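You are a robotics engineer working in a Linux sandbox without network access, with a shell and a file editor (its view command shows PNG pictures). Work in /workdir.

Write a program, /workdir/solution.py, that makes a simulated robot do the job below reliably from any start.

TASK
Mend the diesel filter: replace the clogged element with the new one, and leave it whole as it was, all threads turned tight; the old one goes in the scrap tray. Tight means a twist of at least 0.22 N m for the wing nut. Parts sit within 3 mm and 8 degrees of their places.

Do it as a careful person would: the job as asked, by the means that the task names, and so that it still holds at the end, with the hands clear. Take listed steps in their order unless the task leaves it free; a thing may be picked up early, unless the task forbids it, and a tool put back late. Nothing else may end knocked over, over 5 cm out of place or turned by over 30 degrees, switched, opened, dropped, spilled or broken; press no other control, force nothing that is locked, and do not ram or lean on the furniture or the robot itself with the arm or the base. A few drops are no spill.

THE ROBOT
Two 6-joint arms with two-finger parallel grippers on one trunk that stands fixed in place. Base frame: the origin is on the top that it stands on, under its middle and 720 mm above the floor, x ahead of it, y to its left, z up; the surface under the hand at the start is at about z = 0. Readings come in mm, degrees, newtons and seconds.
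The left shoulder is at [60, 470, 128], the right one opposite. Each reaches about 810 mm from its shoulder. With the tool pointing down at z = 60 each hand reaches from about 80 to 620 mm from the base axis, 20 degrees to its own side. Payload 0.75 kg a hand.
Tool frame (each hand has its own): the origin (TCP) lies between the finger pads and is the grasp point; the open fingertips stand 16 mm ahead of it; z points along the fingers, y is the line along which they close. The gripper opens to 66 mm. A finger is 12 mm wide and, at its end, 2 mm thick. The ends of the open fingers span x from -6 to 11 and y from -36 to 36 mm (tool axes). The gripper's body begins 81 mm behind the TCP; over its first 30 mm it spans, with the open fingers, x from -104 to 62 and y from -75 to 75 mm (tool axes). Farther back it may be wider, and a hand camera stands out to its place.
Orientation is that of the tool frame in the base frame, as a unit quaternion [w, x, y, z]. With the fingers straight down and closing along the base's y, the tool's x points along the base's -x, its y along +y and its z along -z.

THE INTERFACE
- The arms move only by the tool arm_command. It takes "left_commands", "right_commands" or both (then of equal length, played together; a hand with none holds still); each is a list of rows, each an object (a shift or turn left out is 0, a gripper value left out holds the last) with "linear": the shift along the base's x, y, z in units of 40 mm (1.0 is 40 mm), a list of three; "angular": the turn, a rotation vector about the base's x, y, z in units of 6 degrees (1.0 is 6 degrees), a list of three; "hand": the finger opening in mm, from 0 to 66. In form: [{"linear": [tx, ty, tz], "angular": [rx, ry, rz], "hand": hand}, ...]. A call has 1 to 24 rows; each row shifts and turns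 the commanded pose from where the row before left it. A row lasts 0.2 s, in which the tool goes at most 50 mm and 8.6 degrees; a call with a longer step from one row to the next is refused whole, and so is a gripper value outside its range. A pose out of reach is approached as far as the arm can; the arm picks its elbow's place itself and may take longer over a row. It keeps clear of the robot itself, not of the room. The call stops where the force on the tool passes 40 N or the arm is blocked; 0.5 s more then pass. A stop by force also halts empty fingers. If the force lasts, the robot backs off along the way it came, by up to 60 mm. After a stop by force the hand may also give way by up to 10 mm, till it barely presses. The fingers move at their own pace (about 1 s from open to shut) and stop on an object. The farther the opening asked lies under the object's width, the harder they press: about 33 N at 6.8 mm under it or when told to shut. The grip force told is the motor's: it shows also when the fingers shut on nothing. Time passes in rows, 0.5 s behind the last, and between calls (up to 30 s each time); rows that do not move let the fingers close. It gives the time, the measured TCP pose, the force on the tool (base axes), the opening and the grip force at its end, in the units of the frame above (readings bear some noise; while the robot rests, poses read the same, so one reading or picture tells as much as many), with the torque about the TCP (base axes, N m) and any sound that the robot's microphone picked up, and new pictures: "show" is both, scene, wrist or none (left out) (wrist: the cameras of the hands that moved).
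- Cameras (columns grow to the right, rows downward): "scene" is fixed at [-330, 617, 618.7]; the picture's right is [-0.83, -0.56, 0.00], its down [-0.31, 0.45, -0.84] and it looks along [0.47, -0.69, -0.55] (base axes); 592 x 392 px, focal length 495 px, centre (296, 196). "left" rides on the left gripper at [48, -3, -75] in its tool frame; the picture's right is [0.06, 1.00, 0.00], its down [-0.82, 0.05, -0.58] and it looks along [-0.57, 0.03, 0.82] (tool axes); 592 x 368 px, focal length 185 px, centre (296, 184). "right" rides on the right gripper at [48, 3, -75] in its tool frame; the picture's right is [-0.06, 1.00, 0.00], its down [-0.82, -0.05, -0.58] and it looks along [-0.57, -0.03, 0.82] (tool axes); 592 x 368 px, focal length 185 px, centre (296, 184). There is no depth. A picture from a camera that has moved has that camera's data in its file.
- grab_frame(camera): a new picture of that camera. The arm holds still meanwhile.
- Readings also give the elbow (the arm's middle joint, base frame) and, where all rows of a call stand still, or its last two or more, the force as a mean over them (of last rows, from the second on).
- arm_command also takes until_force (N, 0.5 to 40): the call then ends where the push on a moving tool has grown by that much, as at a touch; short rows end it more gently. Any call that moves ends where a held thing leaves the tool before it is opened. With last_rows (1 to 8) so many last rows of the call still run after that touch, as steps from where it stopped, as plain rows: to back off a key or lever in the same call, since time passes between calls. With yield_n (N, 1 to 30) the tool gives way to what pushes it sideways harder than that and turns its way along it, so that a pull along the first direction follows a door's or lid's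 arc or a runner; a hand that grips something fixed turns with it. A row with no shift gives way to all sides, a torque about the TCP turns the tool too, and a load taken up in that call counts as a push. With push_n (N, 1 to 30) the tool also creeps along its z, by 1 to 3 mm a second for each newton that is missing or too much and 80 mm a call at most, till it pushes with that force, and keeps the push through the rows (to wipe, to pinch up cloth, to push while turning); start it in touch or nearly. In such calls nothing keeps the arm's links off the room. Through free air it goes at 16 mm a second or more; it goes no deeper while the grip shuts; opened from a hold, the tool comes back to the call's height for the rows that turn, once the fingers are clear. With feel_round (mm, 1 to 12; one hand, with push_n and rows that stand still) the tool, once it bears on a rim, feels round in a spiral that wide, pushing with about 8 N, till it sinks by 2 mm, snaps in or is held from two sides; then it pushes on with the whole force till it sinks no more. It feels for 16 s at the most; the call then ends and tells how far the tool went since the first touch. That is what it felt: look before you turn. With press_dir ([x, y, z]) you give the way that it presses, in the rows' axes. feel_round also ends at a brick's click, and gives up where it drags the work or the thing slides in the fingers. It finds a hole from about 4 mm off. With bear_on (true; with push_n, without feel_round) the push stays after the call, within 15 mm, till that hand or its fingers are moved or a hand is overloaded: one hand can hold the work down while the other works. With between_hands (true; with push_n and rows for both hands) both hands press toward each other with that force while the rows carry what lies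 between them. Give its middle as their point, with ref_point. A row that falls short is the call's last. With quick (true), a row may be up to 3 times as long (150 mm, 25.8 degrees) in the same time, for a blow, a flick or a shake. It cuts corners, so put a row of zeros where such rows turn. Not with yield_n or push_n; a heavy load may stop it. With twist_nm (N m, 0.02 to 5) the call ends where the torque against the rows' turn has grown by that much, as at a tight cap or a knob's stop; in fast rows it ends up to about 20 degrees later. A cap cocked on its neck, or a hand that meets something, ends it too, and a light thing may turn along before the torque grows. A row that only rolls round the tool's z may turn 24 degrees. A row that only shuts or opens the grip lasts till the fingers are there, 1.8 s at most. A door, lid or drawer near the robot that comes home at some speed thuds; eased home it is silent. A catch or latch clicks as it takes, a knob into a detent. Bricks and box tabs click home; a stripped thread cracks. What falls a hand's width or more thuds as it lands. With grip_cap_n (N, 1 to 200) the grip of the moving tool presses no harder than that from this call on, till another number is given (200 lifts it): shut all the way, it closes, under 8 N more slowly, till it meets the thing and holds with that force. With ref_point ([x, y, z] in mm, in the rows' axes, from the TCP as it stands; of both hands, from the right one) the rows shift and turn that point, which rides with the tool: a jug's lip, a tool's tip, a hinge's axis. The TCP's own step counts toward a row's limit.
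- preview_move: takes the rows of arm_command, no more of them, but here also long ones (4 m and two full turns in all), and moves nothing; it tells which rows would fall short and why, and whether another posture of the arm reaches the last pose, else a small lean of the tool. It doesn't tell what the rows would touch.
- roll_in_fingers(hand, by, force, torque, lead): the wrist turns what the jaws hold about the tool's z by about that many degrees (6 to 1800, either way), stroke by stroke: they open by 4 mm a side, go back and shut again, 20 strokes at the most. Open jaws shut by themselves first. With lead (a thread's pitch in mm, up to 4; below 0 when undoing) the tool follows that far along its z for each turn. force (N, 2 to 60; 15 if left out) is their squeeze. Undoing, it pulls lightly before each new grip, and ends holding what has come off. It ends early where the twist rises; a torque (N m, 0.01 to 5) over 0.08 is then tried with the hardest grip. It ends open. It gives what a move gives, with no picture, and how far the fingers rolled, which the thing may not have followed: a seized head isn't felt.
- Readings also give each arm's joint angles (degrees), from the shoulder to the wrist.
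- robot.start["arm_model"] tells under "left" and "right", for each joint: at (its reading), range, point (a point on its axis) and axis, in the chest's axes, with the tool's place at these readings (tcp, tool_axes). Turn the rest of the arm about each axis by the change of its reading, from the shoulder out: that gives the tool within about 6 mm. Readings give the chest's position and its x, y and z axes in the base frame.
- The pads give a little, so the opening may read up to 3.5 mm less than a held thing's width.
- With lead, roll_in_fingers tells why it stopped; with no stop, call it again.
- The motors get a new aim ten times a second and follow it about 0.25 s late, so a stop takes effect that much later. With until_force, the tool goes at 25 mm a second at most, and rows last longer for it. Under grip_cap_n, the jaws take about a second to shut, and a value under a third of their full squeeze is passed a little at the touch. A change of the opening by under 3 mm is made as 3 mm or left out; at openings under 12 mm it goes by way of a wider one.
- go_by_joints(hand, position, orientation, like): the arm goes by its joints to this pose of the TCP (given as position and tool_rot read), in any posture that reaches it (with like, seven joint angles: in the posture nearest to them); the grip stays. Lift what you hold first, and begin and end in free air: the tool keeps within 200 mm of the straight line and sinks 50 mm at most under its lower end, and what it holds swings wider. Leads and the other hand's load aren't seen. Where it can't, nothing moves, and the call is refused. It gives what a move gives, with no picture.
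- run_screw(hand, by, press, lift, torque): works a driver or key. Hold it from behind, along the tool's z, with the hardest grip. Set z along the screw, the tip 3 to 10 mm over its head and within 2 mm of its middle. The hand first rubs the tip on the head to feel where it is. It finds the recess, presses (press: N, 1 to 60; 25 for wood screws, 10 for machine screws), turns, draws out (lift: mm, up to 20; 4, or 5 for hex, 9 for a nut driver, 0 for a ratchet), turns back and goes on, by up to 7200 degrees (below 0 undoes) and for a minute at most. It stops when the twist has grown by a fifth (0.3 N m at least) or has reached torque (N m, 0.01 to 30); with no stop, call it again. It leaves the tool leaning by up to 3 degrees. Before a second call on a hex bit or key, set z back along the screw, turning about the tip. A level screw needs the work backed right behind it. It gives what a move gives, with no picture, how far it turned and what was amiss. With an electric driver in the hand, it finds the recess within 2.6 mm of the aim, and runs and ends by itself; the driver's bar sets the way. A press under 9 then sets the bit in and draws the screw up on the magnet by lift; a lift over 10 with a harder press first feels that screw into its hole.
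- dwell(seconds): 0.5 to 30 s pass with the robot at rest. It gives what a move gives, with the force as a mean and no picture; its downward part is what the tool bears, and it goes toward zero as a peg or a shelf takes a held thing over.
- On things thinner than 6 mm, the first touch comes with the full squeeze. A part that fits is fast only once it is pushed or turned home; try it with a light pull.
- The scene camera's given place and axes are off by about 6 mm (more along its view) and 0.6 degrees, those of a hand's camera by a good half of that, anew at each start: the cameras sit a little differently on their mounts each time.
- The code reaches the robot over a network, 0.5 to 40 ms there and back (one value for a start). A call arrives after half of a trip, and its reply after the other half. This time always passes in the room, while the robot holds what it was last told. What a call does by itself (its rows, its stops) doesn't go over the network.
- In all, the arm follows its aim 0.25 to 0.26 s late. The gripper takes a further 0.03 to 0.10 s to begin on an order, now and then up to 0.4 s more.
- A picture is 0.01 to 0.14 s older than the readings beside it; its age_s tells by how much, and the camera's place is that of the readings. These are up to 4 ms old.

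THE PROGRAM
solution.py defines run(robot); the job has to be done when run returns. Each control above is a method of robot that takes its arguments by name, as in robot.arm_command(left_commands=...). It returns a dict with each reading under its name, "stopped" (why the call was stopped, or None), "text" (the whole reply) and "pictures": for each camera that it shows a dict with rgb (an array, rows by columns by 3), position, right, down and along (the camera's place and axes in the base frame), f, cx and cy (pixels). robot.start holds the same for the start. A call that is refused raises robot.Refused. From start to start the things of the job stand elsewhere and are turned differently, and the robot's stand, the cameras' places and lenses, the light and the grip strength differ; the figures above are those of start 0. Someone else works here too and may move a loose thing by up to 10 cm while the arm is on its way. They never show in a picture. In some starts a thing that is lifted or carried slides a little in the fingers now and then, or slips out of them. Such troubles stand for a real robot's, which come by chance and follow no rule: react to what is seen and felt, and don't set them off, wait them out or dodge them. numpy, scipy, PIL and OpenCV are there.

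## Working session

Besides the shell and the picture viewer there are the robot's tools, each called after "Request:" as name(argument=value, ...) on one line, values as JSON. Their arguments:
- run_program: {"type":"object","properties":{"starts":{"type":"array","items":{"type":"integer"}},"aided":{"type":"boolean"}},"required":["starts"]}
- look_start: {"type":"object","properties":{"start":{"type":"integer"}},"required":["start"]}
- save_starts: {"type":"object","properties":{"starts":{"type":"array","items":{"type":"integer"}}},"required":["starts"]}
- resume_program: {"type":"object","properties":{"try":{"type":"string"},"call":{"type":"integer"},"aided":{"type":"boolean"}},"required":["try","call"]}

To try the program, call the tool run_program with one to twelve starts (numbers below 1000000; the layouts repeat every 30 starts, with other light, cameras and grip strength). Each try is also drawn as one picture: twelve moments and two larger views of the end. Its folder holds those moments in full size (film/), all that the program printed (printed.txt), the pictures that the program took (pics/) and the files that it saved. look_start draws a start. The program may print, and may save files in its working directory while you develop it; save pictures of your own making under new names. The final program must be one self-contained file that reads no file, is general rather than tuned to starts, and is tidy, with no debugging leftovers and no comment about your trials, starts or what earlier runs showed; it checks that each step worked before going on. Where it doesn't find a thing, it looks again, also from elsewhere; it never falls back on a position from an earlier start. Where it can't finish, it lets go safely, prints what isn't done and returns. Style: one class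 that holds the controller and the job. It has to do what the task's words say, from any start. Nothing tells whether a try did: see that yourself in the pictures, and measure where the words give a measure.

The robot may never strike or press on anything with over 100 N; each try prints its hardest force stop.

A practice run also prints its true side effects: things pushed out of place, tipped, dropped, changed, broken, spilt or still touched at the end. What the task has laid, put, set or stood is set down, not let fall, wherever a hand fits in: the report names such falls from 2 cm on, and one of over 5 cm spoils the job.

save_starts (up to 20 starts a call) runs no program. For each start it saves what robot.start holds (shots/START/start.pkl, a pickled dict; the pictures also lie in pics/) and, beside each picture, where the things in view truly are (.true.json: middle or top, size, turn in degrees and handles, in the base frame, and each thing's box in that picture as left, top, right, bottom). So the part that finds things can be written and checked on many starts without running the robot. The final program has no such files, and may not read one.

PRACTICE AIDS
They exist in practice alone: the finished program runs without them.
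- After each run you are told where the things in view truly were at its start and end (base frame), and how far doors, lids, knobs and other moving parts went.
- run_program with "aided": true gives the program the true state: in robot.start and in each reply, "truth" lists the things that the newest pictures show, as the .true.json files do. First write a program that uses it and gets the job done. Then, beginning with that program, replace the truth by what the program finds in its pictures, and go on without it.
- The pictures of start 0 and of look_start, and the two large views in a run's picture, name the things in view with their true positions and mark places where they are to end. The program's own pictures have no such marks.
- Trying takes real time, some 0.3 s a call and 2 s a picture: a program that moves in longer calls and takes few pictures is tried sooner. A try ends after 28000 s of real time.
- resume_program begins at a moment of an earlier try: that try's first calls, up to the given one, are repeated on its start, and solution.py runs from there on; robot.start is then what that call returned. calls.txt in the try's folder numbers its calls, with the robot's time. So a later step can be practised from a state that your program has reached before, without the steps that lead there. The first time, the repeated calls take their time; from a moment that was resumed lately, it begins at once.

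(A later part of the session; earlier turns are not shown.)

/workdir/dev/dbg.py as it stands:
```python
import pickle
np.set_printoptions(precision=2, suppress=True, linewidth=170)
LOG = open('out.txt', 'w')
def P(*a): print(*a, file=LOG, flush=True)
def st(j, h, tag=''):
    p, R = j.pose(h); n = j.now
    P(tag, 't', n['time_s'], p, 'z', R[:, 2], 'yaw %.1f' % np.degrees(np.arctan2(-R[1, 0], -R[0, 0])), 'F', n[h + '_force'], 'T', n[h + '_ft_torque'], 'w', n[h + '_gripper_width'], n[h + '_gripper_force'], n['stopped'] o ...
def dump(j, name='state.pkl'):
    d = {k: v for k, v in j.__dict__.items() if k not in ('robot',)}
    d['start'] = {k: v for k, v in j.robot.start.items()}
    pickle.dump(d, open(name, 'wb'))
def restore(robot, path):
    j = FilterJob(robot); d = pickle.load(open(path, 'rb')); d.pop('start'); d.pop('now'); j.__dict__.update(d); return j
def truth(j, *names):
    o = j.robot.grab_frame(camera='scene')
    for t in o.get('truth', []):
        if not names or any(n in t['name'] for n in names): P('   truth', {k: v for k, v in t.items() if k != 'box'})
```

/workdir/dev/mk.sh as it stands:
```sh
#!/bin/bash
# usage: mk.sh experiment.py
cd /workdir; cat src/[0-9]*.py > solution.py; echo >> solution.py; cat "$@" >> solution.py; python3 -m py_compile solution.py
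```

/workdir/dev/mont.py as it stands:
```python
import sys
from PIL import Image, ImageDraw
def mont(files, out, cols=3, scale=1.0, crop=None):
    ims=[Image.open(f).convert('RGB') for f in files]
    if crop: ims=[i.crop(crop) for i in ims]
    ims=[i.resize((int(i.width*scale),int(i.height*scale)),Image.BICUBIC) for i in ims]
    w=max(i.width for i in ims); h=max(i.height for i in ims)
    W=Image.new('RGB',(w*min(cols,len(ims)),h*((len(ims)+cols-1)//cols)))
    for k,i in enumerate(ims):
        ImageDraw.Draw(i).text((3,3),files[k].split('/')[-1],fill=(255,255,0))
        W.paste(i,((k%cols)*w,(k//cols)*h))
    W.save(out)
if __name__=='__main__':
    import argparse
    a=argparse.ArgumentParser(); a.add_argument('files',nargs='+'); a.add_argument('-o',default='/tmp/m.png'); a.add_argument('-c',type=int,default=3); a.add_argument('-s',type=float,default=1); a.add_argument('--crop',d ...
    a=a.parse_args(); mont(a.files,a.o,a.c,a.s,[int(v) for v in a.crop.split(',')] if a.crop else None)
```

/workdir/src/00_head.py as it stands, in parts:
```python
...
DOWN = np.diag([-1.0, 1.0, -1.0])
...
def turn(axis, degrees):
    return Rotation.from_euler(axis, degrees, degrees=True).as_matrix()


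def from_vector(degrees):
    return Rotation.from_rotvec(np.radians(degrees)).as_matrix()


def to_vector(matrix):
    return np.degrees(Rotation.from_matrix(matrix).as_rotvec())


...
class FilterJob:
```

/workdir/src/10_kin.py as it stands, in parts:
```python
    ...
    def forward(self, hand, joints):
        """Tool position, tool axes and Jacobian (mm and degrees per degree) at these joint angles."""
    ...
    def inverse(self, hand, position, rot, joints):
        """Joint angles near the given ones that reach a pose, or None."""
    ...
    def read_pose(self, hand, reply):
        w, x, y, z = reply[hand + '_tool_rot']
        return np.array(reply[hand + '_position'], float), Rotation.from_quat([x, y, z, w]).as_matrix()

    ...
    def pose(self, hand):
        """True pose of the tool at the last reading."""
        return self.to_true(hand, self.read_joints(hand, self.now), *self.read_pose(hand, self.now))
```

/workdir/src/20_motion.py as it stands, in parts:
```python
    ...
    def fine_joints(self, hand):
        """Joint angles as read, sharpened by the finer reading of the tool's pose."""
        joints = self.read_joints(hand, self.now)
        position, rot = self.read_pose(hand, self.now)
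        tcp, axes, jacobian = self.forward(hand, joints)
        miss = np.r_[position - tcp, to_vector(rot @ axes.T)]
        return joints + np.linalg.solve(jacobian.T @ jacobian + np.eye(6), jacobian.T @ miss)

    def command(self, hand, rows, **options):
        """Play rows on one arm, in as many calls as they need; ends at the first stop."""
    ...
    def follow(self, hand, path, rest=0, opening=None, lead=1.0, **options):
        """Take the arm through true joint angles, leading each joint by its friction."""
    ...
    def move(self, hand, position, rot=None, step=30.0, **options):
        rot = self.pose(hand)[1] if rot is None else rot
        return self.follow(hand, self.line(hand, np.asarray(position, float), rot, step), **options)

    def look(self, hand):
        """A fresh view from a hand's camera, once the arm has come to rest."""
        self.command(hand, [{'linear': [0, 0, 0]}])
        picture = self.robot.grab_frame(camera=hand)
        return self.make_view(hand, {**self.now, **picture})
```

```bash
cd /workdir && ls runs/009_start0 runs/009_start0/pics | head -60; cat shots/0/pics/*scene*.true.json 2>/dev/null | head -80; ls shots/0 shots/0/pics
```

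```text
runs/009_start0:
calls.txt
film
film.png
out.txt
pics
printed.txt
solution.py
state.pkl

runs/009_start0/pics:
000_left.json
000_left.png
000_right.json
000_right.png
000_scene.json
000_scene.png
008_left.json
008_left.png
012_left.json
012_left.png
016_left.json
016_left.png
019_left.json
019_left.png
023_left.json
023_left.png
026_left.json
026_left.png
032_right.json
032_right.png
036_right.json
036_right.png
040_right.json
040_right.png
043_right.json
043_right.png
047_right.json
047_right.png
050_right.json
050_right.png
056_left.json
056_left.png
060_left.json
060_left.png
064_left.json
064_left.png
{"time_s": 0.0, "things": [{"name": "filter head", "centre": [153.0, 61.0, 72.0], "size": [160.0, 110.0, 143.0], "yaw": -85.0, "tilt": 0, "foot_top_z": [0.0, 143.0], "box": [201, 231, 296, 298]}, {"name": "new element", "centre": [90.0, 302.0, 39.0], "size": [46.0, 44.0, 60.0], "yaw": -43.0, "tilt": 0, "foot_top_z": [9.0, 69.0], "box": [161, 321, 198, 373]}, {"name": "filter cover", "centre": [153.0, 61.0, 87.0], "size": [58.0, 58.0, 94.0], "yaw": -85.0, "tilt": 0, "foot_top_z": [40.0, 134.0], "box": [230, 201, 265, 254]}, {"name": "copper washer", "centre": [153.0, 61.0, 135.0], "size": [24.0, 24.0, 3.0], "yaw": -85.0, "tilt": 0, "foot_top_z": [134.0, 137.0], "box": [240, 200, 253, 208]}, {"name": "wing nut", "centre": [153.0, 61.0, 147.0], "size": [45.0, 16.0, 21.0], "yaw": -85.0, "tilt": 0, "foot_top_z": [137.0, 158.0], "box": [237, 187, 253, 205]}, {"name": "leaflet", "centre": [401.0, 20.0, 133.0], "size": [420.0, 193.0, 265.0], "yaw": -95.0, "tilt": 0, "foot_top_z": [0.0, 265.0], "box": [61, 71, 269, 281]}, {"name": "scrap tray", "centre": [108.0, -226.0, 18.0], "size": [150.0, 120.0, 35.0], "yaw": -114.0, "tilt": 0, "foot_top_z": [0.0, 35.0], "box": [304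, 168, 388, 221]}, {"name": "filter board", "centre": [79.0, 291.0, 11.0], "size": [170.0, 150.0, 22.0], "yaw": -77.0, "tilt": 0, "foot_top_z": [0.0, 22.0], "box": [125, 308, 262, 392]}, {"name": "thick short bolt", "centre": [452.0, 469.0, 11.0], "size": [20.0, 17.0, 42.0], "yaw": 67.0, "tilt": 96, "foot_top_z": [0.0, 22.0]}, {"name": "thin short bolt", "centre": [478.0, 505.0, 9.0], "size": [15.0, 13.0, 55.0], "yaw": 105.0, "tilt": 93, "foot_top_z": [1.0, 17.0]}]}shots/0:
pics
start.pkl

shots/0/pics:
000_left.json
000_left.png
000_left.true.json
000_right.json
000_right.png
000_right.true.json
000_scene.json
000_scene.png
000_scene.true.json
```

View /workdir/start0/pics/000_scene.png

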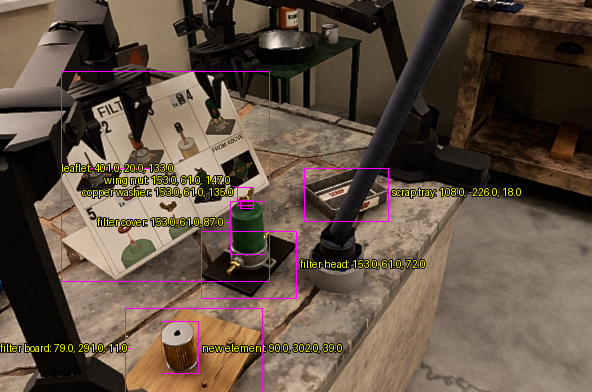

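```bash
cd /workdir && cat > dev/e7.py <<'EOF'
def settle(j, h, p, R, tol=0.6, n=4):
    for k in range(n):
        q, Q = j.pose(h)
        if np.linalg.norm((q - p)[:2]) < tol and abs(q[2] - p[2]) < 1.5: break
        j.move(h, p, R); st(j, h, ' settle')
def run(robot):
    j = restore(robot, '/workdir/runs/009_start0/state.pkl')
    h = 'left'; c = j.c
    R = lambda yaw: turn('z', yaw) @ DOWN
    y0 = -175.3
    j.move(h, [c[0], c[1], 185], R(y0), opening=58); st(j, h, 'above')
    settle(j, h, np.r_[c, 185], R(y0))
    j.look(h)
    j.move(h, [c[0], c[1], 160], R(y0), step=8); st(j, h, 'down')
    settle(j, h, np.r_[c, 160], R(y0))
    j.look(h)
    j.command(h, [{'hand': 0}]); st(j, h, 'shut'); P(j.now['text'])
    j.look(h); truth(j, 'nut')
    for k in range(6):
        j.command(h, [{'angular': list(-j.read_pose(h, j.now)[1][:, 2] * 15 / 6)}] * 2); st(j, h, 'turn')
    j.look(h); truth(j, 'nut', 'head', 'cover')
    j.command(h, [{'hand': 58}]); st(j, h, 'open')
    j.look(h); truth(j, 'nut', 'head', 'cover')
    dump(j)
EOF
dev/mk.sh dev/dbg.py dev/e7.py
```

```text
(no output)
```

Request:
resume_program(try="009_start0", call=53, aided=true)

```text
start 0: the program ran to its end; ended at 87 s after 31 calls; force stops 0; side effects: none; picture: runs/010_start0/film.png
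truly, at the start (base frame, mm): filter head middle [153.0, 61.0, 72.0], turned -85.0 degrees; new element middle [90.0, 302.0, 39.0], turned -43.0 degrees; filter cover middle [153.0, 61.0, 87.0], turned -85.0 degrees; copper washer middle [153.0, 61.0, 135.0], turned -85.0 degrees; wing nut middle [153.0, 61.0, 147.0], turned -85.0 degrees; leaflet middle [401.0, 20.0, 133.0], turned -95.0 degrees; scrap tray middle [108.0, -226.0, 18.0], turned -114.0 degrees; filter board middle [79.0, 291.0, 11.0], turned -77.0 degrees; thick short bolt middle [452.0, 469.0, 11.0], turned 67.0 degrees; thin short bolt middle [478.0, 505.0, 9.0], turned 105.0 degrees
truly, at the end (base frame, mm): filter head middle [155.0, 64.0, 72.0], turned -83.0 degrees; new element middle [90.0, 302.0, 39.0], turned -43.0 degrees; filter cover middle [155.0, 64.0, 87.0], turned -83.0 degrees; copper washer middle [155.0, 64.0, 136.0], turned -83.0 degrees; wing nut middle [155.0, 64.0, 148.0], turned 93.0 degrees; leaflet middle [401.0, 20.0, 133.0], turned -95.0 degrees; filter board middle [79.0, 291.0, 11.0], turned -77.0 degrees; scrap tray middle [108.0, -226.0, 18.0], turned -114.0 degrees
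```

```bash
cd /workdir && cat runs/010_start0/out.txt; ls runs/010_start0/pics | tail -14; python3 dev/mont.py $(ls runs/010_start0/pics/*left.png | tail -5) -c 2 -s 1.3
```

```text
above t 67.0 [157.71  60.94 181.13] z [-0.01  0.01 -1.  ] yaw -175.2 F [1.0, -3.9, 2.7] T [0.12, 0.07, 0.03] w 58.1 0.0  
 settle t 67.7 [158.1   59.37 183.14] z [ 0.    0.01 -1.  ] yaw -175.8 F [1.0, 0.8, -2.5] T [-0.15, 0.01, -0.02] w 58.1 0.1  
 settle t 68.4 [158.41  60.76 182.85] z [-0.01  0.   -1.  ] yaw -175.3 F [1.3, -7.2, 1.8] T [0.18, -0.04, 0.0] w 58.1 0.1  
 settle t 69.1 [158.81  60.24 185.29] z [ 0. -0. -1.] yaw -175.1 F [0.7, -3.5, -0.9] T [0.15, 0.09, 0.0] w 58.1 0.0  
 settle t 69.8 [157.8   60.66 186.17] z [ 0.  0. -1.] yaw -175.3 F [-1.4, 5.2, -1.2] T [-0.12, -0.11, 0.03] w 58.1 0.1  
down t 71.9 [157.53  61.2  160.89] z [ 0. -0. -1.] yaw -175.3 F [0.7, -0.4, 2.3] T [0.15, -0.03, 0.02] w 58.1 0.0  
 settle t 72.6 [157.43  60.07 158.48] z [-0.  0. -1.] yaw -175.3 F [-1.5, 3.5, -0.2] T [0.08, 0.0, 0.01] w 58.1 0.0  
 settle t 73.3 [158.53  59.6  158.69] z [ 0.  0. -1.] yaw -175.3 F [1.4, -6.8, 1.1] T [0.13, 0.08, 0.03] w 58.1 0.1  
 settle t 74.0 [157.94  59.69 159.7 ] z [-0. -0. -1.] yaw -175.3 F [0.9, -6.7, 0.0] T [-0.13, -0.09, -0.01] w 58.1 0.1  
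 settle t 74.7 [158.14  60.69 159.98] z [-0.  0. -1.] yaw -175.3 F [0.7, -4.3, -1.4] T [-0.18, 0.02, 0.06] w 58.1 0.0  
shut t 77.1 [158.03  61.18 160.18] z [-0.  0. -1.] yaw -175.3 F [0.6, -9.0, 1.1] T [0.5, 0.15, 0.02] w 43.6 32.5  
time_s: 77.1
left_position: [156.6, 64.4, 158.6]
left_tool_rot: [-0.015, 1.0, 0.023, 0.001]
left_force: [0.6, -9.0, 1.1]
left_mean force: [1.18, -6.78, -0.18]
left_ft_torque: [0.5, 0.15, 0.02]
left_gripper_width: 43.6
left_gripper_force: 32.5
left_joint angles: [76.8, 13.2, 0.0, 86.0, -0.5, 82.4, -100.5]
left_elbow: [88.9, 347.0, 406.0]
right_position: [240.5, -299.2, 302.1]
right_tool_rot: [-0.002, 0.0, 1.0, 0.0]
right_force: [-0.5, -0.3, -0.4]
right_mean force: [-0.84, -0.4, -0.65]
right_ft_torque: [0.01, -0.04, 0.02]
right_gripper_width: 66.0
right_gripper_force: 0.0
right_joint angles: [43.4, -19.2, 0.0, 95.6, 0.2, 103.8, 43.4]
right_elbow: [29.0, -499.1, 431.0]
left joints allow a turn about the tool's z of: [70.0, -270.0]
chest position: [0.1, 0.1, 128.1]
chest axes: [[1.0, 0.0, 0.0], [0.0, 1.0, 0.0], [0.0, 0.0, 1.0]]
   truth {'name': 'wing nut', 'centre': [153.0, 61.0, 147.0], 'size': [45.0, 16.0, 21.0], 'yaw': -85.0, 'tilt': 0, 'foot_top_z': [137.0, 158.0]}
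turn t 78.7 [158.09  61.21 160.35] z [ 0.01  0.   -1.  ] yaw -146.2 F [0.9, -6.2, 0.3] T [0.19, 0.26, -0.06] w 43.6 32.4  
turn t 79.6 [159.38  63.23 160.69] z [ 0.02  0.02 -1.  ] yaw -115.9 F [1.2, -1.6, -1.5] T [0.03, 0.4, -0.03] w 43.6 33.3  
turn t 80.5 [159.75  64.24 161.23] z [ 0.03  0.02 -1.  ] yaw -86.0 F [0.0, 1.2, -0.3] T [-0.22, 0.5, -0.02] w 43.6 32.7  
turn t 81.5 [159.82  64.24 161.69] z [ 0.04  0.03 -1.  ] yaw -55.9 F [-0.6, 4.0, -2.9] T [-0.31, 0.26, -0.08] w 43.6 33.1  
turn t 82.4 [159.78  64.25 161.94] z [ 0.05  0.04 -1.  ] yaw -25.8 F [-0.7, 3.0, -3.5] T [-0.4, 0.15, -0.03] w 43.2 32.5  
turn t 83.4 [159.46  64.65 162.59] z [ 0.06  0.05 -1.  ] yaw 3.4 F [0.0, 1.9, -9.2] T [0.26, -0.05, -0.1] w 43.6 33.0  
   truth {'name': 'filter head', 'centre': [155.0, 64.0, 72.0], 'size': [160.0, 110.0, 143.0], 'yaw': -83.0, 'tilt': 0, 'foot_top_z': [0.0, 143.0]}
   truth {'name': 'filter cover', 'centre': [155.0, 64.0, 87.0], 'size': [58.0, 58.0, 94.0], 'yaw': -83.0, 'tilt': 0, 'foot_top_z': [40.0, 134.0]}
   truth {'name': 'wing nut', 'centre': [155.0, 64.0, 148.0], 'size': [45.0, 16.0, 21.0], 'yaw': 93.0, 'tilt': 0, 'foot_top_z': [138.0, 159.0]}
open t 85.9 [159.56  64.45 162.48] z [ 0.06  0.05 -1.  ] yaw 4.0 F [0.4, -2.1, 0.7] T [0.05, -0.06, -0.02] w 58.4 0.0  
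   truth {'name': 'filter head', 'centre': [155.0, 64.0, 72.0], 'size': [160.0, 110.0, 143.0], 'yaw': -83.0, 'tilt': 0, 'foot_top_z': [0.0, 143.0]}
   truth {'name': 'filter cover', 'centre': [155.0, 64.0, 87.0], 'size': [58.0, 58.0, 94.0], 'yaw': -83.0, 'tilt': 0, 'foot_top_z': [40.0, 134.0]}
   truth {'name': 'wing nut', 'centre': [155.0, 64.0, 148.0], 'size': [45.0, 16.0, 21.0], 'yaw': 93.0, 'tilt': 0, 'foot_top_z': [138.0, 159.0]}
081_left.json
081_left.png
084_left.json
084_left.png
085_scene.json
085_scene.png
094_left.json
094_left.png
095_scene.json
095_scene.png
098_left.json
098_left.png
099_scene.json
099_scene.png
```

View /tmp/m.png

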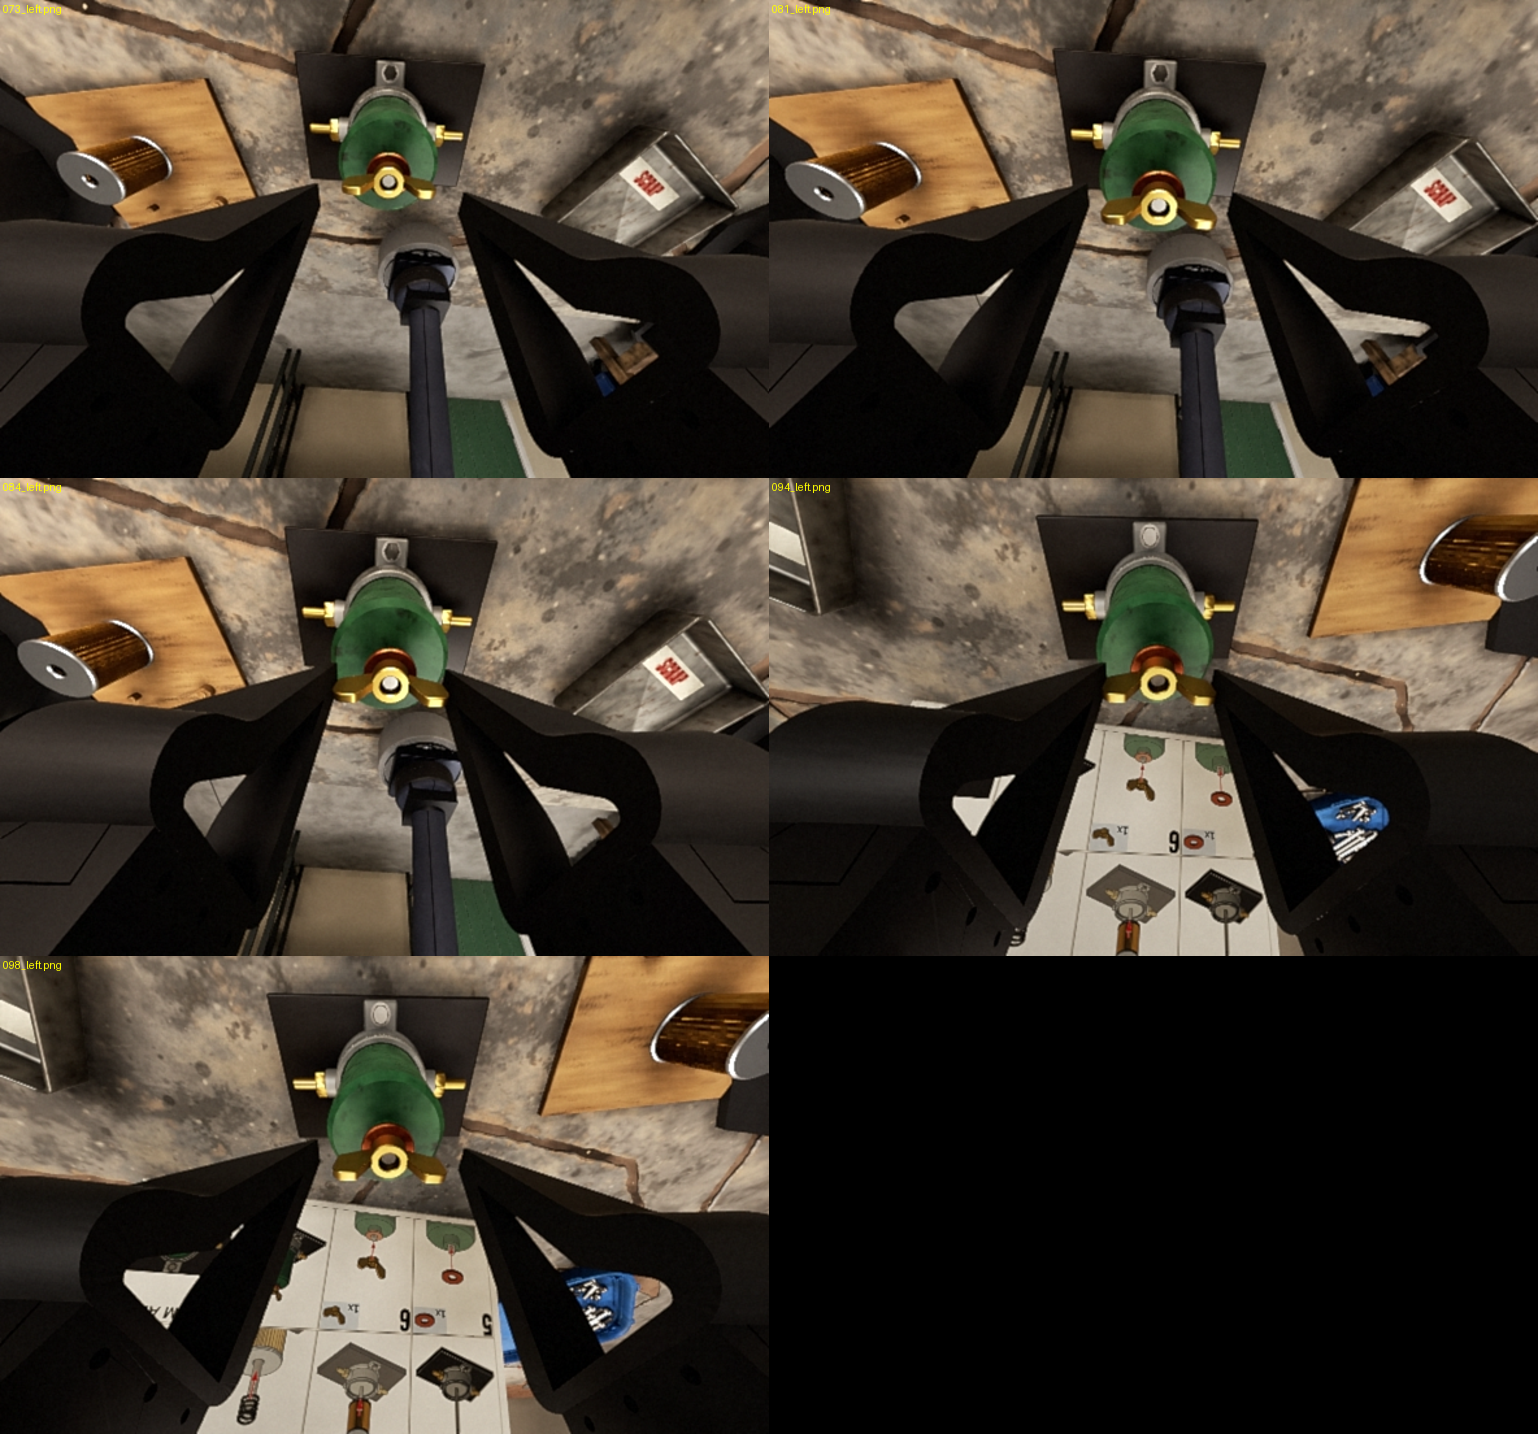

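```bash
cd /workdir && tail -3 runs/010_start0/calls.txt && cat > dev/e7.py <<'EOF'
def settle(j, h, p, R, tol=0.6, n=4):
    for k in range(n):
        q, Q = j.pose(h)
        if np.linalg.norm((q - p)[:2]) < tol and abs(q[2] - p[2]) < 1.5: break
        j.move(h, p, R)
def spin(j, h, p0, p1, y0, y1, step=20, **kw):
    n = int(np.ceil(abs(y1 - y0) / step)); q = j.fine_joints(h) + j.arms[h].errors[:6]; path = []
    for k in range(1, n + 1):
        q = j.inverse(h, p0 + (p1 - p0) * k / n, turn('z', y0 + (y1 - y0) * k / n) @ DOWN, q); path.append(q)
    return j.follow(h, path, **kw)
def run(robot):
    j = restore(robot, '/workdir/runs/010_start0/state.pkl')
    h = 'left'; c = j.c + [2, 3]
    R = lambda yaw: turn('z', yaw) @ DOWN
    z = 161.0
    j.move(h, np.r_[c, z], R(3))
    for k in range(5):
        p = np.r_[c, z]
        spin(j, h, p, p, 3, -177, step=8); st(j, h, 'back')
        settle(j, h, p, R(-177)); st(j, h, 'settled')
        j.command(h, [{'hand': 0}]); st(j, h, 'shut')
        spin(j, h, p, p + [0, 0, 0.7], -177, 3, step=8); st(j, h, 'turn')
        j.command(h, [{'hand': 58}]); st(j, h, 'open')
        truth(j, 'nut', 'head', 'cover', 'washer')
        z += 0.7
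    j.look(h)
    j.c = c
    dump(j)
EOF
dev/mk.sh dev/dbg.py dev/e7.py
```

```text
82 86.6 s arm_command
83 86.6 s grab_frame
84 86.6 s grab_frame
```

Request:
resume_program(try="010_start0", call=84, aided=true)

```text
start 0: the program ran to its end; ended at 164 s after 43 calls; force stops 0; side effects: none; picture: runs/011_start0/film.png
truly, at the start (base frame, mm): filter head middle [153.0, 61.0, 72.0], turned -85.0 degrees; new element middle [90.0, 302.0, 39.0], turned -43.0 degrees; filter cover middle [153.0, 61.0, 87.0], turned -85.0 degrees; copper washer middle [153.0, 61.0, 135.0], turned -85.0 degrees; wing nut middle [153.0, 61.0, 147.0], turned -85.0 degrees; leaflet middle [401.0, 20.0, 133.0], turned -95.0 degrees; scrap tray middle [108.0, -226.0, 18.0], turned -114.0 degrees; filter board middle [79.0, 291.0, 11.0], turned -77.0 degrees; thick short bolt middle [452.0, 469.0, 11.0], turned 67.0 degrees; thin short bolt middle [478.0, 505.0, 9.0], turned 105.0 degrees
truly, at the end (base frame, mm): filter head middle [155.0, 66.0, 72.0], turned -82.0 degrees; new element middle [90.0, 302.0, 39.0], turned -43.0 degrees; filter cover middle [155.0, 66.0, 87.0], turned -82.0 degrees; copper washer middle [155.0, 66.0, 136.0], turned -82.0 degrees; wing nut middle [155.0, 66.0, 151.0], turned -90.0 degrees; leaflet middle [401.0, 20.0, 133.0], turned -95.0 degrees; filter board middle [79.0, 291.0, 11.0], turned -77.0 degrees; scrap tray middle [108.0, -226.0, 18.0], turned -114.0 degrees
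```

```bash
cd /workdir && cat runs/011_start0/out.txt; tail -3 runs/011_start0/calls.txt
```

```text
back t 92.5 [160.91  65.62 166.89] z [-0.01  0.04 -1.  ] yaw -176.7 F [-1.0, 1.0, 0.3] T [0.18, 0.08, 0.03] w 58.4 0.0  
settled t 95.4 [160.23  65.33 161.54] z [-0.    0.01 -1.  ] yaw -176.6 F [-0.5, 2.7, -1.6] T [0.16, -0.03, 0.0] w 58.4 0.2  
shut t 97.0 [160.52  64.62 162.34] z [-0.  0. -1.] yaw -176.6 F [-1.4, 8.0, 0.2] T [-0.37, -0.04, -0.03] w 43.6 33.4  
turn t 102.2 [160.04  64.12 163.08] z [-0.02  0.05 -1.  ] yaw 2.6 F [-0.5, 5.1, -0.4] T [-0.36, -0.07, -0.03] w 43.6 33.0  
open t 103.5 [160.04  64.12 162.98] z [-0.02  0.05 -1.  ] yaw 2.6 F [-0.2, -0.8, 1.2] T [0.1, -0.03, 0.02] w 58.4 0.0  
   truth {'name': 'filter head', 'centre': [155.0, 64.0, 72.0], 'size': [160.0, 110.0, 143.0], 'yaw': -83.0, 'tilt': 0, 'foot_top_z': [0.0, 143.0]}
   truth {'name': 'filter cover', 'centre': [155.0, 64.0, 87.0], 'size': [58.0, 58.0, 94.0], 'yaw': -83.0, 'tilt': 0, 'foot_top_z': [40.0, 134.0]}
   truth {'name': 'copper washer', 'centre': [155.0, 64.0, 136.0], 'size': [24.0, 24.0, 3.0], 'yaw': -83.0, 'tilt': 0, 'foot_top_z': [134.0, 137.0]}
   truth {'name': 'wing nut', 'centre': [155.0, 64.0, 149.0], 'size': [45.0, 16.0, 21.0], 'yaw': -88.0, 'tilt': 0, 'foot_top_z': [138.0, 159.0]}
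back t 108.6 [159.52  63.3  170.16] z [-0.01  0.05 -1.  ] yaw -176.6 F [-0.4, 1.0, -0.2] T [0.11, 0.08, 0.03] w 58.4 0.0  
settled t 110.1 [160.06  63.2  161.91] z [-0.   -0.01 -1.  ] yaw -176.9 F [2.1, -7.0, 1.7] T [0.12, 0.02, -0.01] w 58.4 0.1  
shut t 111.5 [159.95  64.41 161.88] z [-0. -0. -1.] yaw -176.8 F [0.4, -4.3, 0.6] T [0.21, 0.17, 0.04] w 43.6 32.4  
turn t 116.6 [160.13  63.69 163.36] z [-0.01  0.05 -1.  ] yaw 2.3 F [-1.1, 8.8, -0.1] T [-0.52, -0.17, -0.05] w 43.6 32.8  
open t 118.0 [160.14  63.7  163.35] z [-0.01  0.06 -1.  ] yaw 2.3 F [0.1, -1.2, 0.6] T [0.0, -0.04, 0.04] w 58.4 0.1  
   truth {'name': 'filter head', 'centre': [155.0, 64.0, 72.0], 'size': [160.0, 110.0, 143.0], 'yaw': -83.0, 'tilt': 0, 'foot_top_z': [0.0, 143.0]}
   truth {'name': 'filter cover', 'centre': [155.0, 64.0, 87.0], 'size': [58.0, 58.0, 94.0], 'yaw': -83.0, 'tilt': 0, 'foot_top_z': [40.0, 134.0]}
   truth {'name': 'copper washer', 'centre': [155.0, 64.0, 136.0], 'size': [24.0, 24.0, 3.0], 'yaw': -83.0, 'tilt': 0, 'foot_top_z': [134.0, 137.0]}
   truth {'name': 'wing nut', 'centre': [155.0, 64.0, 149.0], 'size': [45.0, 16.0, 21.0], 'yaw': 91.0, 'tilt': 0, 'foot_top_z': [139.0, 160.0]}
back t 123.1 [161.    63.83 169.17] z [ 0.    0.05 -1.  ] yaw -176.0 F [0.3, 2.2, 0.4] T [0.17, 0.06, -0.03] w 58.4 0.1  
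settled t 126.0 [159.54  64.3  161.26] z [-0.  0. -1.] yaw -176.9 F [-0.2, 1.8, -1.1] T [-0.08, -0.09, -0.06] w 58.4 0.2  
shut t 127.4 [159.44  64.38 161.46] z [-0.  0. -1.] yaw -176.9 F [-1.9, 6.0, -0.3] T [-0.38, -0.13, 0.02] w 43.6 32.6  
turn t 132.6 [160.64  63.91 162.97] z [-0.01  0.05 -1.  ] yaw 2.4 F [-0.6, 6.5, -0.4] T [-0.44, -0.1, -0.05] w 43.6 32.7  
open t 133.9 [160.64  63.91 162.97] z [-0.01  0.05 -1.  ] yaw 2.4 F [-0.6, -0.5, 0.7] T [0.04, -0.02, 0.01] w 58.4 0.1  
   truth {'name': 'filter head', 'centre': [155.0, 64.0, 72.0], 'size': [160.0, 110.0, 143.0], 'yaw': -83.0, 'tilt': 0, 'foot_top_z': [0.0, 143.0]}
   truth {'name': 'filter cover', 'centre': [155.0, 64.0, 87.0], 'size': [58.0, 58.0, 94.0], 'yaw': -83.0, 'tilt': 0, 'foot_top_z': [40.0, 134.0]}
   truth {'name': 'copper washer', 'centre': [155.0, 64.0, 136.0], 'size': [24.0, 24.0, 3.0], 'yaw': -83.0, 'tilt': 0, 'foot_top_z': [134.0, 137.0]}
   truth {'name': 'wing nut', 'centre': [155.0, 64.0, 150.0], 'size': [45.0, 16.0, 21.0], 'yaw': -90.0, 'tilt': 0, 'foot_top_z': [139.0, 160.0]}
back t 139.0 [158.9   63.69 158.68] z [ 0.    0.02 -1.  ] yaw -176.2 F [0.6, -1.4, -2.0] T [-0.17, 0.02, -0.03] w 58.4 0.1  
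settled t 139.8 [160.53  63.68 162.03] z [ 0.    0.01 -1.  ] yaw -177.2 F [0.5, -5.6, -0.2] T [0.16, -0.02, 0.0] w 58.4 0.1  
shut t 141.4 [160.63  64.21 162.24] z [ 0.  0. -1.] yaw -177.2 F [1.9, -5.9, -0.1] T [0.42, -0.03, -0.01] w 43.6 33.3  
turn t 146.5 [159.83  63.61 164.7 ] z [-0.02  0.07 -1.  ] yaw 2.4 F [-2.0, 6.4, -13.9] T [-0.07, -0.09, -0.03] w 43.2 32.9  
open t 147.8 [159.82  63.71 164.7 ] z [-0.02  0.07 -1.  ] yaw 2.6 F [-0.1, -0.1, -0.1] T [0.06, -0.05, 0.01] w 58.4 0.0  
   truth {'name': 'filter head', 'centre': [155.0, 64.0, 72.0], 'size': [160.0, 110.0, 143.0], 'yaw': -83.0, 'tilt': 0, 'foot_top_z': [0.0, 143.0]}
   truth {'name': 'filter cover', 'centre': [155.0, 64.0, 87.0], 'size': [58.0, 58.0, 94.0], 'yaw': -83.0, 'tilt': 0, 'foot_top_z': [40.0, 134.0]}
   truth {'name': 'copper washer', 'centre': [155.0, 64.0, 136.0], 'size': [24.0, 24.0, 3.0], 'yaw': -83.0, 'tilt': 0, 'foot_top_z': [134.0, 137.0]}
   truth {'name': 'wing nut', 'centre': [155.0, 64.0, 151.0], 'size': [45.0, 16.0, 21.0], 'yaw': 90.0, 'tilt': 0, 'foot_top_z': [140.0, 161.0]}
back t 153.0 [161.61  64.64 170.39] z [-0.    0.02 -1.  ] yaw -176.3 F [-1.2, 6.0, -2.1] T [-0.09, 0.03, 0.0] w 58.4 0.1  
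settled t 155.8 [159.65  62.2  162.98] z [-0.  0. -1.] yaw -177.1 F [0.4, -0.1, -3.0] T [-0.04, -0.09, -0.02] w 58.4 0.1  
shut t 157.3 [160.04  62.72 163.37] z [-0.  0. -1.] yaw -177.0 F [0.3, -2.2, 0.4] T [0.23, 0.07, 0.03] w 43.6 32.6  
turn t 162.4 [160.63  65.99 164.33] z [-0.01  0.03 -1.  ] yaw 2.9 F [-1.6, 6.9, -5.4] T [-0.3, 0.04, -0.07] w 43.6 33.0  
open t 163.7 [160.73  66.1  164.33] z [-0.01  0.03 -1.  ] yaw 3.0 F [-0.6, -0.2, 0.0] T [0.01, -0.05, -0.01] w 58.4 0.1  
   truth {'name': 'filter head', 'centre': [155.0, 66.0, 72.0], 'size': [160.0, 110.0, 143.0], 'yaw': -82.0, 'tilt': 0, 'foot_top_z': [0.0, 143.0]}
   truth {'name': 'filter cover', 'centre': [155.0, 66.0, 87.0], 'size': [58.0, 58.0, 94.0], 'yaw': -82.0, 'tilt': 0, 'foot_top_z': [40.0, 134.0]}
   truth {'name': 'copper washer', 'centre': [155.0, 66.0, 136.0], 'size': [24.0, 24.0, 3.0], 'yaw': -82.0, 'tilt': 0, 'foot_top_z': [134.0, 137.0]}
   truth {'name': 'wing nut', 'centre': [155.0, 66.0, 151.0], 'size': [45.0, 16.0, 21.0], 'yaw': -90.0, 'tilt': 0, 'foot_top_z': [141.0, 162.0]}
125 163.7 s grab_frame
126 164.4 s arm_command
127 164.4 s grab_frame
```

```bash
cd /workdir && cat dev/e4.py dev/e5.py | head -120; ls runs/00[5-8]*; head -c 3000 runs/007_start6/out.txt
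```

```text
def run(robot):
    x = X(robot); f = open('out.txt', 'w')
    x.rel('right', (0, -150, 30))
    h = 'left'
    P = np.array([170, 0, 200.])
    u = P - [60, 470, 0]; u[2] = 0; u /= np.linalg.norm(u); B = np.array([u, [-u[1], u[0], 0], [0, 0, 1]])
    c = np.zeros(3)
    def pr(tag, o): print('%-6s' % tag, c, B @ (x.pos(h) - P), B @ rv(x.rot(h) @ DOWN.T), (B @ o['left_force']).round(1), o['stopped'] or '', file=f)
    pr('go', x.go(h, P, DOWN, hold=2))
    for ax in (1, 0):
        for s, n in ((1, 14), (-1, 16), (1, 8)):
            for k in range(n):
                d = np.zeros(3); d[ax] = 0.4 * s; c += d
                pr('ramp', x.rel(h, d @ B, hold=2))
    f.close()
def run(robot):
    np.set_printoptions(precision=1, suppress=True, linewidth=170)
    j = FilterJob(robot); f = open('out.txt', 'w'); h = 'left'
    j.move('right', [280, -300, 300])
    rng = np.random.default_rng(0)
    for C in ([170, 0, 200.], [221, -49, 180.], [100, 250, 130.]):
      j.move(h, [C[0], C[1], 200], DOWN)
      u = np.array(C) - [60, 470, 0]; u[2] = 0; u /= np.linalg.norm(u); B = np.array([u, [-u[1], u[0], 0], [0, 0, 1]])
      for lead in (0, 1):
        for k in range(4):
            P = np.array(C) + rng.uniform(-1, 1, 3) * [15, 15, 3] + [0, 0, 10]
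            E = []
            for it in range(6):
                j.move(h, P, DOWN, lead=lead); E.append(B @ (j.pose(h)[0] - P))
            for it in range(3):
                P = P - [0, 0, 6]
                j.move(h, P, DOWN, step=3, lead=lead); E.append(B @ (j.pose(h)[0] - P))
            print(lead, ' '.join('%4.1f %4.1f %4.1f |' % tuple(e) for e in E), file=f)
      print(file=f)
    f.close()
runs/005_start10:
calls.txt
film
film.png
pics
printed.txt
rec.pkl
solution.py

runs/005_start6:
calls.txt
film
film.png
pics
printed.txt
rec.pkl
solution.py

runs/006_start6:
calls.txt
film
film.png
out.txt
pics
printed.txt
solution.py

runs/007_start6:
calls.txt
film
film.png
out.txt
pics
printed.txt
solution.py

runs/008_start12:
calls.txt
film
film.png
out.txt
pics
printed.txt
solution.py
go     [0. 0. 0.] [-5.67 -2.27 -1.  ] [ 0.22  0.42 -0.34] [-7.7  0.1 -1.7] 
ramp   [0.  0.4 0. ] [-5.23 -2.16 -1.5 ] [ 0.22  0.42 -0.34] [-7.3  0.1 -2.4] 
ramp   [0.  0.8 0. ] [-4.84 -2.26 -1.4 ] [ 0.22  0.42 -0.34] [-7.9  0.8 -1.6] 
ramp   [0.  1.2 0. ] [-2.89 -1.38 -1.2 ] [ 0.28  0.17 -0.23] [-8.4 -0.5 -2.7] 
ramp   [0.  1.6 0. ] [-2.79 -1.4  -1.1 ] [ 0.28  0.17 -0.23] [-5.3  0.6 -1.2] 
ramp   [0. 2. 0.] [-2.62 -0.21 -1.4 ] [ 0.28  0.17 -0.11] [-5.3  0.4 -1.1] 
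ramp   [0.  2.4 0. ] [-2.52 -0.23 -1.3 ] [ 0.28  0.17 -0.11] [-5.5 -0.5 -2.7] 
ramp   [0.  2.8 0. ] [-2.4  -0.16 -1.2 ] [ 0.25  0.06 -0.11] [-5.5 -0.1 -1.1] 
ramp   [0.  3.2 0. ] [-2.47  1.3  -1.1 ] [ 0.25  0.06 -0.11] [-5.   0.5 -1.8] 
ramp   [0.  3.6 0. ] [-2.5   1.61 -1.2 ] [ 0.25  0.06 -0.11] [ 2.1 -0.5  1.2] 
ramp   [0. 4. 0.] [-2.36  1.78 -1.2 ] [ 0.25  0.06 -0.11] [-1.8 -0.1 -0.4] 
ramp   [0.  4.4 0. ] [-2.36  2.2  -1.2 ] [ 0.25  0.06 -0.11] [-2.1 -0.5 -0.9] 
ramp   [0.  4.8 0. ] [-2.29  2.49 -1.1 ] [ 0.25  0.06 -0.11] [-1.3 -0.8 -0.6] 
ramp   [0.  5.2 0. ] [-2.3   4.23 -1.1 ] [0.25 0.06 0.  ] [-5.7 -0.6 -1.3] 
ramp   [0.  5.6 0. ] [-2.18  4.31 -1.1 ] [0.25 0.06 0.  ] [-3.9  0.5 -2.5] 
ramp   [0.  5.2 0. ] [-2.06  4.38 -1.1 ] [0.25 0.06 0.  ] [-3.  -1.1 -1.1] 
ramp   [0.  4.8 0. ] [-2.06  4.38 -1.1 ] [0.25 0.06 0.  ] [-2.  -0.8  0.2] 
ramp   [0.  4.4 0. ] [-1.96  4.36 -1.2 ] [0.25 0.06 0.  ] [-2.2 -0.4 -0.3] 
ramp   [0. 4. 0.] [-1.96  4.36 -1.2 ] [0.25 0.06 0.  ] [-4.6  0.4 -0.9] 
ramp   [0.  3.6 0. ] [-1.86  4.34 -1.2 ] [0.25 0.06 0.  ] [-5.1 -0.  -0.8] 
ramp   [0.  3.2 0. ] [-1.68  3.78 -1.2 ] [ 0.25  0.06 -0.11] [-3.7  0.5  0.3] 
ramp   [0.  2.8 0. ] [-1.58  3.76 -1.2 ] [ 0.25  0.06 -0.11] [-1.8  0.6  0.4] 
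ramp   [0.  2.4 0. ] [-1.61  3.66 -1.3 ] [ 0.25  0.06 -0.11] [-0.9 -0.3 -0.1] 
ramp   [0. 2. 0.] [-1.81  2.37 -1.3 ] [ 0.25  0.06 -0.11] [-0.4  0.5  0.5] 
ramp   [0.  1.6 0. ] [-1.81  2.37 -1.4 ] [ 0.25  0.06 -0.11] [ 2.5 -0.1  1.3] 
ramp   [0.  1.2 0. ] [-1.81  2.37 -1.5 ] [ 0.25  0.06 -0.11] [ 1.8 -0.7  0.8] 
ramp   [0.  0.8 0. ] [-1.83  2.28 -1.5 ] [ 0.25  0.06 -0.11] [-3.3  1.  -0.7] 
ramp   [0.  0.4 0. ] [-1.85  2.18 -1.5 ] [ 0.28  0.17 -0.11] [ 0.6 -0.   0.7] 
ramp   [0. 0. 0.] [-1.69  1.11 -1.8 ] [ 0.28  0.17 -0.11] [-0.7 -0.5 -1.1] 
ramp   [ 0.  -0.4  0. ] [-1.62  0.99 -1.8 ] [ 0.28  0.17 -0.11] [-2.2  0.2 -1. ] 
ramp   [ 0.  -0.8  0. ] [-1.84  0.02 -1.4 ] [ 0.28  0.17 -0.23] [-4.8 -0.3 -2.6] 
ramp   [ 0.  -0.4  0. ] [-1.84  0.02 -1.4 ] [ 0.25  0.06 -0.23] [-4.6  0.1 -2.1] 
ramp   [0. 0. 0.] [-1.75 -0.   -1.3 ] [ 0.25  0.06 -0.23] [-4.8  0.3 -1.6] 
ramp   [0.  0.4 0. ] [-1.75 -0.   -1.3 ] [ 0.25  0.06 -0.23] [-2.5  1.1 -0.9] 
ramp   [0.  0.8 0. ] [-1.65 -0.02 -1.3 ] [ 0.25  0.06 -0.23] [-1.7  0.1 -0.2] 
ramp   [0.  1.2 0. ] [-1.65 -0.02 -1.3 ] [ 0.25  0.06 -0.23] [-4.8 -1.  -1.7] 
ramp   [0.  1.6 0. ] [-1.55 -0.05 -1.3 ] [ 0.25  0.06 -0.23] [-4.4  0.6 -1.7] 
ramp   [0. 2. 0.] [-1.53  0.05 -1.2 ] [ 0.25  0.06 -0.23] [-3.4 -0.2 -1.9] 
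ramp   [0.  2.4 0. ] [-1.44  0.44 
```

```bash
cd /workdir && cat > dev/e8.py <<'EOF'
class T:
    def __init__(s, j, h):
        s.j, s.h = j, h; s.p, s.R = j.read_pose(h, j.now); s.q = j.fine_joints(h); s.log = []
    def rows(s, poses, tag='', **kw):
        rows = []
        for p, R in poses:
            rows.append({'linear': list((p - s.p) / 40), 'angular': list(to_vector(R @ s.R.T) / 6)}); s.p, s.R = np.array(p, float), R
            s.q = s.j.inverse(s.h, s.p, s.R, s.q)
        s.j.command(s.h, rows, **kw); s.show(tag)
    def show(s, tag):
        j, h = s.j, s.h; p, R = j.read_pose(h, j.now); q = j.fine_joints(h)
        P('%-6s' % tag, j.now['time_s'], 'dq', q - s.q, 'dp', p - s.p, 'dr', to_vector(R @ s.R.T), j.now['stopped'] or '')
    def go(s, p, R, tag='', step=30, ang=8, rest=0, **kw):
        p = np.array(p, float); w = to_vector(R @ s.R.T); n = int(np.ceil(max(np.linalg.norm(p - s.p) / step, np.linalg.norm(w) / ang, 1e-6)))
        s.rows([(s.p + (p - s.p) * k / n, from_vector(w * k / n) @ s.R) for k in range(1, n + 1)] + [(p, R)] * rest, tag, **kw)
    def joints(s, qs, tag='', **kw):
        s.rows([s.j.forward(s.h, q)[:2] for q in qs], tag, **kw)
def run(robot):
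    j = FilterJob(robot); h = 'left'; t = T(j, h)
    j.move('right', [280, -300, 300])
    R = lambda yaw: turn('z', yaw) @ DOWN
    c = np.array([158, 60, 200.])
    t.rows([(t.p, t.R)], 'still')
    t.go(c, R(0), 'go')
    for k in range(4):
        t.go(c, R(-175), 'roll-', ang=23); t.rows([(t.p, t.R)] * 3, 'still')
        t.go(c, R(0), 'roll+', ang=23); t.rows([(t.p, t.R)] * 3, 'still')
    for k in range(2):
        t.go(c, R(-175), 'slow-', ang=8); t.go(c, R(0), 'slow+', ang=8)
    for k in range(12): t.go(c + [0, 0, 0.01 * (k % 2 == 0)], R(0), 'tiny')
    for k in range(6):
        t.go(c + [0, 0, 25], R(0), 'up', step=10); t.go(c, R(0), 'down', step=10)
    for k in range(4):
        t.go(c + [0, 0, 25], R(0), 'up', step=10); t.go(c, R(0), 'sdown', step=2)
    q0 = t.q.copy(); B = j.PLAY
    for k in range(6):
        t.joints([q0 + B * a * (-1) ** (k + i) for i, a in enumerate((2.5, 2.2, 1.9, 1.6, 1.4, 1.2, 1.0)) for _ in range(2)] + [q0], 'dith')
    for k in range(5):
        t.go(c + [0, 150, 25], R(0), 'away'); t.go(c, R(0), 'back')
EOF
dev/mk.sh dev/dbg.py dev/e8.py
```

```text
(no output)
```

Request:
run_program(starts=[0], aided=true)

```text
start 0: the program ran to its end; ended at 128 s after 71 calls; force stops 0; side effects: none; picture: runs/012_start0/film.png
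truly, at the start (base frame, mm): filter head middle [153.0, 61.0, 72.0], turned -85.0 degrees; new element middle [90.0, 302.0, 39.0], turned -43.0 degrees; filter cover middle [153.0, 61.0, 87.0], turned -85.0 degrees; copper washer middle [153.0, 61.0, 135.0], turned -85.0 degrees; wing nut middle [153.0, 61.0, 147.0], turned -85.0 degrees; leaflet middle [401.0, 20.0, 133.0], turned -95.0 degrees; scrap tray middle [108.0, -226.0, 18.0], turned -114.0 degrees; filter board middle [79.0, 291.0, 11.0], turned -77.0 degrees; thick short bolt middle [452.0, 469.0, 11.0], turned 67.0 degrees; thin short bolt middle [478.0, 505.0, 9.0], turned 105.0 degrees
truly, at the end (base frame, mm): filter head middle [153.0, 61.0, 72.0], turned -85.0 degrees; new element middle [90.0, 302.0, 39.0], turned -43.0 degrees; filter cover middle [153.0, 61.0, 87.0], turned -85.0 degrees; copper washer middle [153.0, 61.0, 135.0], turned -85.0 degrees; wing nut middle [153.0, 61.0, 147.0], turned -85.0 degrees; leaflet middle [401.0, 20.0, 133.0], turned -95.0 degrees; filter board middle [79.0, 291.0, 11.0], turned -77.0 degrees; scrap tray middle [108.0, -226.0, 18.0], turned -114.0 degrees
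```

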